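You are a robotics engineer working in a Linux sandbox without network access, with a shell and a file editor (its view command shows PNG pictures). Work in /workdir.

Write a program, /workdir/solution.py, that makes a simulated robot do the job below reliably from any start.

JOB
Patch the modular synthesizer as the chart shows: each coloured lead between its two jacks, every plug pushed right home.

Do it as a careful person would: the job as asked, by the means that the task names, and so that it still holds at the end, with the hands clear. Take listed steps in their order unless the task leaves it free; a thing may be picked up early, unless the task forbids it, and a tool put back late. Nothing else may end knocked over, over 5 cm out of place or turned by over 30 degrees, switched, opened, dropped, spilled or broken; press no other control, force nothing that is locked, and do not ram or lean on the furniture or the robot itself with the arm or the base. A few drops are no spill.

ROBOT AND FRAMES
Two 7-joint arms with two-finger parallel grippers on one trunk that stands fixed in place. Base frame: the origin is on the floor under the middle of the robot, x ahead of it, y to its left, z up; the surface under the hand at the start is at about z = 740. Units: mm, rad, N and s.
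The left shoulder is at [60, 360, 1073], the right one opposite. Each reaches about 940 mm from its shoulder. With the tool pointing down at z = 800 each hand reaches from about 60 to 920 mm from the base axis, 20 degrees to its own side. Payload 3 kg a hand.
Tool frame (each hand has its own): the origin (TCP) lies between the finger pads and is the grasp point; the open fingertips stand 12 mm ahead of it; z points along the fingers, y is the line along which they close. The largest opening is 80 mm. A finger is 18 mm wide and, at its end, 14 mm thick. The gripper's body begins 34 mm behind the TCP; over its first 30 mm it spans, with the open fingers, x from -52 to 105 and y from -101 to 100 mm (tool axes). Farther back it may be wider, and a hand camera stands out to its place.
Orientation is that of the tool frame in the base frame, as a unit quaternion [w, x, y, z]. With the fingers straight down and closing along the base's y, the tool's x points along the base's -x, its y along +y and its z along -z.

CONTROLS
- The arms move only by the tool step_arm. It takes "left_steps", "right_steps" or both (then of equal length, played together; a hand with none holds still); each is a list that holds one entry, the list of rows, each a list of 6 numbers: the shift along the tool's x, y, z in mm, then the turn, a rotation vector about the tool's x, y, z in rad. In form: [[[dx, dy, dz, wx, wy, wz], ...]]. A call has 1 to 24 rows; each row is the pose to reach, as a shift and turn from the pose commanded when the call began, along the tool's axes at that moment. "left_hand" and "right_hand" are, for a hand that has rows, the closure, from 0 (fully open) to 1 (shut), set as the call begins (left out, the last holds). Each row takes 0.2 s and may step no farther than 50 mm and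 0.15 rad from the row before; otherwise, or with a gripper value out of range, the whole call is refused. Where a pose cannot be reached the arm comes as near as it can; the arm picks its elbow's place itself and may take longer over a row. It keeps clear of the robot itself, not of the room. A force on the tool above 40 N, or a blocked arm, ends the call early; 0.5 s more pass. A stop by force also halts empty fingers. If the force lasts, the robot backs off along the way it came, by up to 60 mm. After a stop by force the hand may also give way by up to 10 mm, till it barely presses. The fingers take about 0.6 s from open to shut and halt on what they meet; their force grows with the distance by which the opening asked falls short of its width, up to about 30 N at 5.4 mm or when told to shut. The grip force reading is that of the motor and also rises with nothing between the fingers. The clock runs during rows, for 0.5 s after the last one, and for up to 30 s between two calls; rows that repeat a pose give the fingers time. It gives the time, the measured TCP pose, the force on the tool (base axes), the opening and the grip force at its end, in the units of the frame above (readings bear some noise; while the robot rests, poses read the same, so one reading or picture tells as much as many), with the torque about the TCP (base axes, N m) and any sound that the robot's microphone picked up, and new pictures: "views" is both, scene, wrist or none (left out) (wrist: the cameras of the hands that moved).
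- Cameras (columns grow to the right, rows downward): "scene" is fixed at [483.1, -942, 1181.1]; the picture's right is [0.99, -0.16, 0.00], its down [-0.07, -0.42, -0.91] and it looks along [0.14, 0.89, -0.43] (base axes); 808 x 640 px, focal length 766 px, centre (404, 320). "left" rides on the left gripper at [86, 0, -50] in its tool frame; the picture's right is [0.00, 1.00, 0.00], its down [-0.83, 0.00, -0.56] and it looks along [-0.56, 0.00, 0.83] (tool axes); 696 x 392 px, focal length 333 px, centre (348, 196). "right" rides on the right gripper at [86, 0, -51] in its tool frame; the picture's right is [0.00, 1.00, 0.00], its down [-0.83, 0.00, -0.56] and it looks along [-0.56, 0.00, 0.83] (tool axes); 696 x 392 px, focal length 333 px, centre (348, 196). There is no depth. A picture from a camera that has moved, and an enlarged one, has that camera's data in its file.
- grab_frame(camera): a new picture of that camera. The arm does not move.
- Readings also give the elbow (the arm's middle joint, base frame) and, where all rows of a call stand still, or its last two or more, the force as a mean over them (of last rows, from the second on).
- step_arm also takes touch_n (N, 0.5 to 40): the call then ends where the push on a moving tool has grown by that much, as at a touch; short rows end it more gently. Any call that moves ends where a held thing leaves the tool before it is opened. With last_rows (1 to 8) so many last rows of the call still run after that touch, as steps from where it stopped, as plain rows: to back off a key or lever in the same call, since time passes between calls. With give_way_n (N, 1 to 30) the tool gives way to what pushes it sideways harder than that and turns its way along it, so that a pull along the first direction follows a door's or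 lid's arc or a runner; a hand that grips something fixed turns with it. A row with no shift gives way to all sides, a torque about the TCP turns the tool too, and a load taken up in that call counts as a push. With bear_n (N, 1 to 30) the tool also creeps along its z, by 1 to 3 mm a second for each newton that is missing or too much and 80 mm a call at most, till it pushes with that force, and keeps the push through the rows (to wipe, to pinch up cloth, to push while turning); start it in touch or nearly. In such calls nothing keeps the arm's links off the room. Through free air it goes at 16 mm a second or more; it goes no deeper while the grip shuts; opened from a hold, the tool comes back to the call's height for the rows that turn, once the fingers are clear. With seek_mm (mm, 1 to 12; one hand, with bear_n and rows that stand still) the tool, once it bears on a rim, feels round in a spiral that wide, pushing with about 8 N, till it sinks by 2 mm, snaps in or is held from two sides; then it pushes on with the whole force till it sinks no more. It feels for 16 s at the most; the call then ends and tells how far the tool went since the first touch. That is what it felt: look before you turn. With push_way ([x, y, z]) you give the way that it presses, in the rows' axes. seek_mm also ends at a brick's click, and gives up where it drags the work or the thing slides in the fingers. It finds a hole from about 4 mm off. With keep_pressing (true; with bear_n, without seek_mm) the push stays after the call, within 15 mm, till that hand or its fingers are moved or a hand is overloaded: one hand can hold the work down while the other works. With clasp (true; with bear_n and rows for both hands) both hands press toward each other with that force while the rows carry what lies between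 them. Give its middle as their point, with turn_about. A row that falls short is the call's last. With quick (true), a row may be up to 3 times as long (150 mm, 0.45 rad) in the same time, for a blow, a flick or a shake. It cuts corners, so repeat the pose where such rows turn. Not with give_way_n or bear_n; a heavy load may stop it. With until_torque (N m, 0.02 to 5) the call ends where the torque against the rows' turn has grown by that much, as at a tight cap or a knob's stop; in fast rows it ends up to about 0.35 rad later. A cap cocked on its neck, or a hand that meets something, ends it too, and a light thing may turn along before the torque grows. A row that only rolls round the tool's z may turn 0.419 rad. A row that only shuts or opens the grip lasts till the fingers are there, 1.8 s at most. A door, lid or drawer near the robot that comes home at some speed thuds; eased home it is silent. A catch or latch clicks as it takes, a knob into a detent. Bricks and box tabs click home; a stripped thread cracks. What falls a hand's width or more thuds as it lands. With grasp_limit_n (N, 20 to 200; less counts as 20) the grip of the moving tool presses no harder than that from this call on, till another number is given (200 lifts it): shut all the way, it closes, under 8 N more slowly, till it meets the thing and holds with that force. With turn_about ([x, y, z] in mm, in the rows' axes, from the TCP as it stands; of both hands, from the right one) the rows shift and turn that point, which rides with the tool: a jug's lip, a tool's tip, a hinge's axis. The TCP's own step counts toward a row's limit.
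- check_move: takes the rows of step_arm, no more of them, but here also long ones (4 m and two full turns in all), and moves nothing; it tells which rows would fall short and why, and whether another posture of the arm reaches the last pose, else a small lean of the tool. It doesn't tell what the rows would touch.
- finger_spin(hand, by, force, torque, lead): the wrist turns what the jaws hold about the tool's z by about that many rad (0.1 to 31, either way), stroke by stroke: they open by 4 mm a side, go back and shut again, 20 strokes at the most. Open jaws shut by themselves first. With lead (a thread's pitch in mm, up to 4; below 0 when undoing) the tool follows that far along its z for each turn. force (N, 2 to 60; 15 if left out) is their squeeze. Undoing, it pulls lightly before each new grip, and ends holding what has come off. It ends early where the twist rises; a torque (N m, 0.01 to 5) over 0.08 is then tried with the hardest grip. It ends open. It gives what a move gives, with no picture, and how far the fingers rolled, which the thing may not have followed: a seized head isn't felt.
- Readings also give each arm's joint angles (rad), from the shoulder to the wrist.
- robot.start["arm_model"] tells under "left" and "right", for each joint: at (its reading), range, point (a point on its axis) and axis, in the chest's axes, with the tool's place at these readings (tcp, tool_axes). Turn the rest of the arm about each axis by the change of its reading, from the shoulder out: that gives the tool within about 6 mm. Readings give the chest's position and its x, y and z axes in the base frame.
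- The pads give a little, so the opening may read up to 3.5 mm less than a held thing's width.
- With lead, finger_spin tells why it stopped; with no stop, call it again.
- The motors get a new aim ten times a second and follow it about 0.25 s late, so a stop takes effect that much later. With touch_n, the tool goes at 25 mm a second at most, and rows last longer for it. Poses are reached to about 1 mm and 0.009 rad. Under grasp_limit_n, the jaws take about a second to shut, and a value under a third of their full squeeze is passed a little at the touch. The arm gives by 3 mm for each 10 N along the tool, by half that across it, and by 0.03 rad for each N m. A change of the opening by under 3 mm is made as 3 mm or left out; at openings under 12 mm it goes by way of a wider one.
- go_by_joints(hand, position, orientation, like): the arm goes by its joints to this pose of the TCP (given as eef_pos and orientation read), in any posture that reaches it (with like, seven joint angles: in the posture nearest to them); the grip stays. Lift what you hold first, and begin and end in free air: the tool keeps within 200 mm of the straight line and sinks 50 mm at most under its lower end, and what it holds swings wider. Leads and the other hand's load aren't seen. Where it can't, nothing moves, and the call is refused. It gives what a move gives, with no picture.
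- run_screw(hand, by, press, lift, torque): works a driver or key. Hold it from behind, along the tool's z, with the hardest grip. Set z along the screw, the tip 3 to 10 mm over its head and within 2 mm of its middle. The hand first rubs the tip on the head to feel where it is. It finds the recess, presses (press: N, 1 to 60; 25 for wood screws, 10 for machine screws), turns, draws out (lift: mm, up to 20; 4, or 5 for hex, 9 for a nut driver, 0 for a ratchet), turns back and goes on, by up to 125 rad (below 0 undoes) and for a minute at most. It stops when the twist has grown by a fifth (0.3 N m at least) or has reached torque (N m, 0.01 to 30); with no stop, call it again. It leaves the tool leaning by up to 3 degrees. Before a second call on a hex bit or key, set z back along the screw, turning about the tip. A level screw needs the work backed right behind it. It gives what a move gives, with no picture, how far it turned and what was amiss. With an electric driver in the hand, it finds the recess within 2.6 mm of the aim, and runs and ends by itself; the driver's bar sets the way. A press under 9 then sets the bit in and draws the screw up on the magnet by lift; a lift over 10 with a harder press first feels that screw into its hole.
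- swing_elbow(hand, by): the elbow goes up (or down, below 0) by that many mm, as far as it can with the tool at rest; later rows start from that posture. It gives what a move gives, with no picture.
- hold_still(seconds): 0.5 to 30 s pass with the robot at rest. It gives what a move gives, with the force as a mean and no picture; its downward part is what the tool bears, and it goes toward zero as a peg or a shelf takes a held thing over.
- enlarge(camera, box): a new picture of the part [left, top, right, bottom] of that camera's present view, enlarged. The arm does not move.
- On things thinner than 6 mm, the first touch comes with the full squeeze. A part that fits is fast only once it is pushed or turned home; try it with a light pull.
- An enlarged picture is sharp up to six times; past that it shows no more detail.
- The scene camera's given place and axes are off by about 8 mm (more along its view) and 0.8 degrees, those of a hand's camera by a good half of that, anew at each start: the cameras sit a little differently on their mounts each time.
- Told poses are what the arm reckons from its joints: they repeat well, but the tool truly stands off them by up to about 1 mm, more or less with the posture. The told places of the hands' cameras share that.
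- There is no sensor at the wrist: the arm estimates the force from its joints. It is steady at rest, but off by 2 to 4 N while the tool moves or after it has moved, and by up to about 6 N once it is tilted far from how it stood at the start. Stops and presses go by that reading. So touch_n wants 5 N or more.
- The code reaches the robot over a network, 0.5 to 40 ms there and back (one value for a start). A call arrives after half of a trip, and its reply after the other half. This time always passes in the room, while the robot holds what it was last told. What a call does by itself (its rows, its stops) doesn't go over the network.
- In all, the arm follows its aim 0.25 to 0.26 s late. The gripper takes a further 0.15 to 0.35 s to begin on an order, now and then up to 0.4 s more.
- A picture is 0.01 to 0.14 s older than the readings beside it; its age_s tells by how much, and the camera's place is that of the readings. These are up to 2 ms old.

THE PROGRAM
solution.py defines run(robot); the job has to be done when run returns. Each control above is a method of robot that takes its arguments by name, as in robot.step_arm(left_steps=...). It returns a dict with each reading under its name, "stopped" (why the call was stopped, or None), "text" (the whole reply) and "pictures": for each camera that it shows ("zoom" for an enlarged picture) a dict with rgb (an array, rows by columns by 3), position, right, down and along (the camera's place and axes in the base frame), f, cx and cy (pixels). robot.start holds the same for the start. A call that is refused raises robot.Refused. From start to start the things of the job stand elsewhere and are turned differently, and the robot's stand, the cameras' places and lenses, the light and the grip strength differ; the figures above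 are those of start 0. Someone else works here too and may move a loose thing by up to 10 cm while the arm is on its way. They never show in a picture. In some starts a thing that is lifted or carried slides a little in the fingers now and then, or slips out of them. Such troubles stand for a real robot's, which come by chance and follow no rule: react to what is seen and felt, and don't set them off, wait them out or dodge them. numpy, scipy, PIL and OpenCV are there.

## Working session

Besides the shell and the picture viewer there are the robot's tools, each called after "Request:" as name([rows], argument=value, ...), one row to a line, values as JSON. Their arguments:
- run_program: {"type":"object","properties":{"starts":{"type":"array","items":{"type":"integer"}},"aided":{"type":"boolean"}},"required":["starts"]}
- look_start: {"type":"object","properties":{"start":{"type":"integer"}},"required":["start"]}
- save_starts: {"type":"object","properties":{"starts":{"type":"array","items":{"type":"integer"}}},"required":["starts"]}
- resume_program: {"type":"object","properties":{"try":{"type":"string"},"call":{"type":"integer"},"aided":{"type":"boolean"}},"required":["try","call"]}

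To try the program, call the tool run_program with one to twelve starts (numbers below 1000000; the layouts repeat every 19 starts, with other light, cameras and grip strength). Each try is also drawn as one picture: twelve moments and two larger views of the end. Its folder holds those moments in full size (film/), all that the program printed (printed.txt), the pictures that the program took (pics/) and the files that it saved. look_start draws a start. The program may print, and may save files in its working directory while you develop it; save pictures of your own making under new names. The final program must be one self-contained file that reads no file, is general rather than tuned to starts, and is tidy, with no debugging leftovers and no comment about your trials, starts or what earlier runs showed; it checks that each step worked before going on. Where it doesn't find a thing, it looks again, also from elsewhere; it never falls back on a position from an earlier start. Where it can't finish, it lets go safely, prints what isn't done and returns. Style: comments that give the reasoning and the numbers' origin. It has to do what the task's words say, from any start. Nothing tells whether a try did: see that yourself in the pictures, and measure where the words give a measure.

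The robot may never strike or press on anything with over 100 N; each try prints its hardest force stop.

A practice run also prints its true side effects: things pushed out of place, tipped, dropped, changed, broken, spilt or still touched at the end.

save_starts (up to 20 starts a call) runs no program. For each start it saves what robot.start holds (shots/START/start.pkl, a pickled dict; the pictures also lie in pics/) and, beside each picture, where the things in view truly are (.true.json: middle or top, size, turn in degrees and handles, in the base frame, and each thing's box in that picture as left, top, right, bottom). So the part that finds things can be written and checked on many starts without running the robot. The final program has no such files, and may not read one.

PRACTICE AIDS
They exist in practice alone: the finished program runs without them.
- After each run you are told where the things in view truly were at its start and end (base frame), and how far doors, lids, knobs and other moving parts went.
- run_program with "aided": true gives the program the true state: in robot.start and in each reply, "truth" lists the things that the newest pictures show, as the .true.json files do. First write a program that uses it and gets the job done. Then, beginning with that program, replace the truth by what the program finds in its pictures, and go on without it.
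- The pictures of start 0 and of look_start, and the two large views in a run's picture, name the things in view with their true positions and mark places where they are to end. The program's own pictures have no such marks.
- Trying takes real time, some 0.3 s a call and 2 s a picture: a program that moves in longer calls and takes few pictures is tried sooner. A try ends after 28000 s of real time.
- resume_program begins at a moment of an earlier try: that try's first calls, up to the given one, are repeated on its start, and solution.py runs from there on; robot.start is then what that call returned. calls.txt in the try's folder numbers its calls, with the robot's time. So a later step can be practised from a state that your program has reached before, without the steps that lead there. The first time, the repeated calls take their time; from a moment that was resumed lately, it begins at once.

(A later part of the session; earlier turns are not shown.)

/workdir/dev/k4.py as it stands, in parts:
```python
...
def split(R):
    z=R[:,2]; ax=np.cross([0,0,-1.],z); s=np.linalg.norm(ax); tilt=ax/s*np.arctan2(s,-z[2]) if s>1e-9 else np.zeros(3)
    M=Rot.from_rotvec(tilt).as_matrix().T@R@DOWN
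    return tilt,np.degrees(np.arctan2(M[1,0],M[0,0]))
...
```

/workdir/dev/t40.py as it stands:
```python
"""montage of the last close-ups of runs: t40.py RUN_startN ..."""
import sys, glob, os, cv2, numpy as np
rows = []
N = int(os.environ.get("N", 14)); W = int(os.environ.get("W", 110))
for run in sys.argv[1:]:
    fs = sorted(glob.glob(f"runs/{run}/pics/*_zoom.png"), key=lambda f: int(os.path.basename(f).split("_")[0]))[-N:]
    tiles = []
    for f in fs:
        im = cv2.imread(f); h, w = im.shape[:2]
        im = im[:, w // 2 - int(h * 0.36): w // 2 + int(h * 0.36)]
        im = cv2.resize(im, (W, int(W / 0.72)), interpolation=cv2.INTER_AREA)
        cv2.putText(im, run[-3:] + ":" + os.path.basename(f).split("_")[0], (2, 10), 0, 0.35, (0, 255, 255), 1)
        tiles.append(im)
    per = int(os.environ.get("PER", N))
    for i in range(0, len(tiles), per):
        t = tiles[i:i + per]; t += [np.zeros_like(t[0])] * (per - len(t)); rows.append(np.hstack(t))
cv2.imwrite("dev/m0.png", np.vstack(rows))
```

```bash
cd /workdir; md5sum solution.py; python3 dev/t41.py 053_start13{2,3,4,5,6,7,8,9} 053_start14{0,1}; cp dev/m0.png dev/m1.png; N=16 W=170 PER=8 python3 dev/t40.py 053_start141; python3 - <<'EOF'
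import numpy as np, glob, re
end = {132:((592,135),(594,-205)),133:((588,124),(618,-215)),134:((576,190),(610,-148)),135:((682,147),(677,-193)),136:((604,142),(615,-198)),137:((690,153),(676,-187)),138:((654,97),(661,-243)),139:((699,148),(643,-187)),140:((609,172),(627,-168)),141:((604,95),(611,-245))}
for s,(a,b) in end.items():
    a,b=np.array(a,float),np.array(b,float); u=(a-b)/np.linalg.norm(a-b); o=a-153*u; yaw=np.degrees(np.arctan2(-u[0],u[1]))
    ref=[]
    for f in glob.glob("runs/04[0-6]_start*/log.txt")+glob.glob("runs/03*_start*/log.txt"):
        if int(f.split("start")[1].split("/")[0])%19==s%19:
            m=re.search(r"PANEL \[([^]]*)\] (\S+)",open(f).read())
            if m: ref.append((*np.array(m[1].split(),float)[:2],float(m[2])))
    r=np.median(ref,axis=0); print(s,"case moved",round(np.linalg.norm(o-r[:2])),"mm",round(yaw-r[2],1),"deg")
EOF
```

```text
7ad5d6477e15eec0668912668c888a72  solution.py
132 case moved 2 mm 0.4 deg
133 case moved 27 mm 4.0 deg
134 case moved 1 mm -0.1 deg
135 case moved 1 mm 0.3 deg
136 case moved 0 mm -0.1 deg
137 case moved 1 mm -0.1 deg
138 case moved 1 mm -0.2 deg
139 case moved 0 mm 0.4 deg
140 case moved 16 mm 2.7 deg
141 case moved 0 mm -0.1 deg
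```

View /workdir/dev/m1.png

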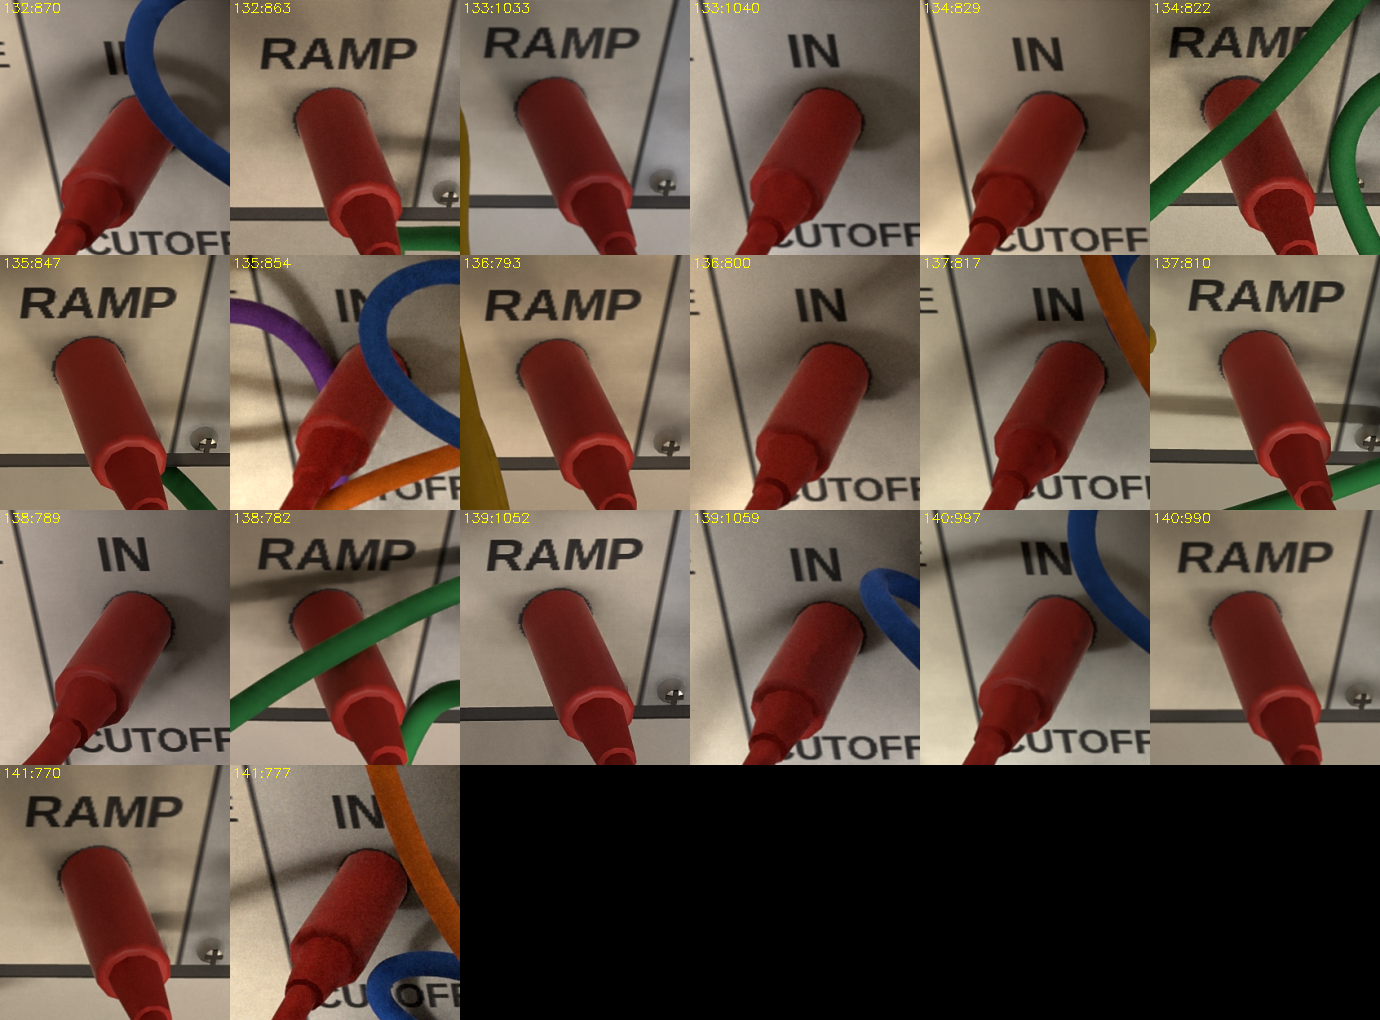

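View /workdir/dev/m0.png

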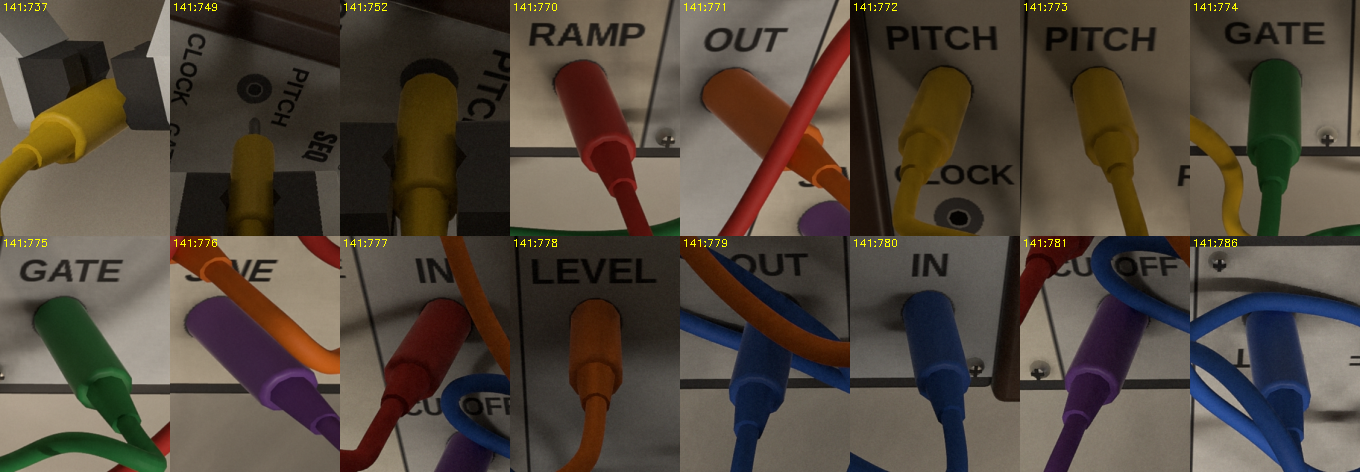

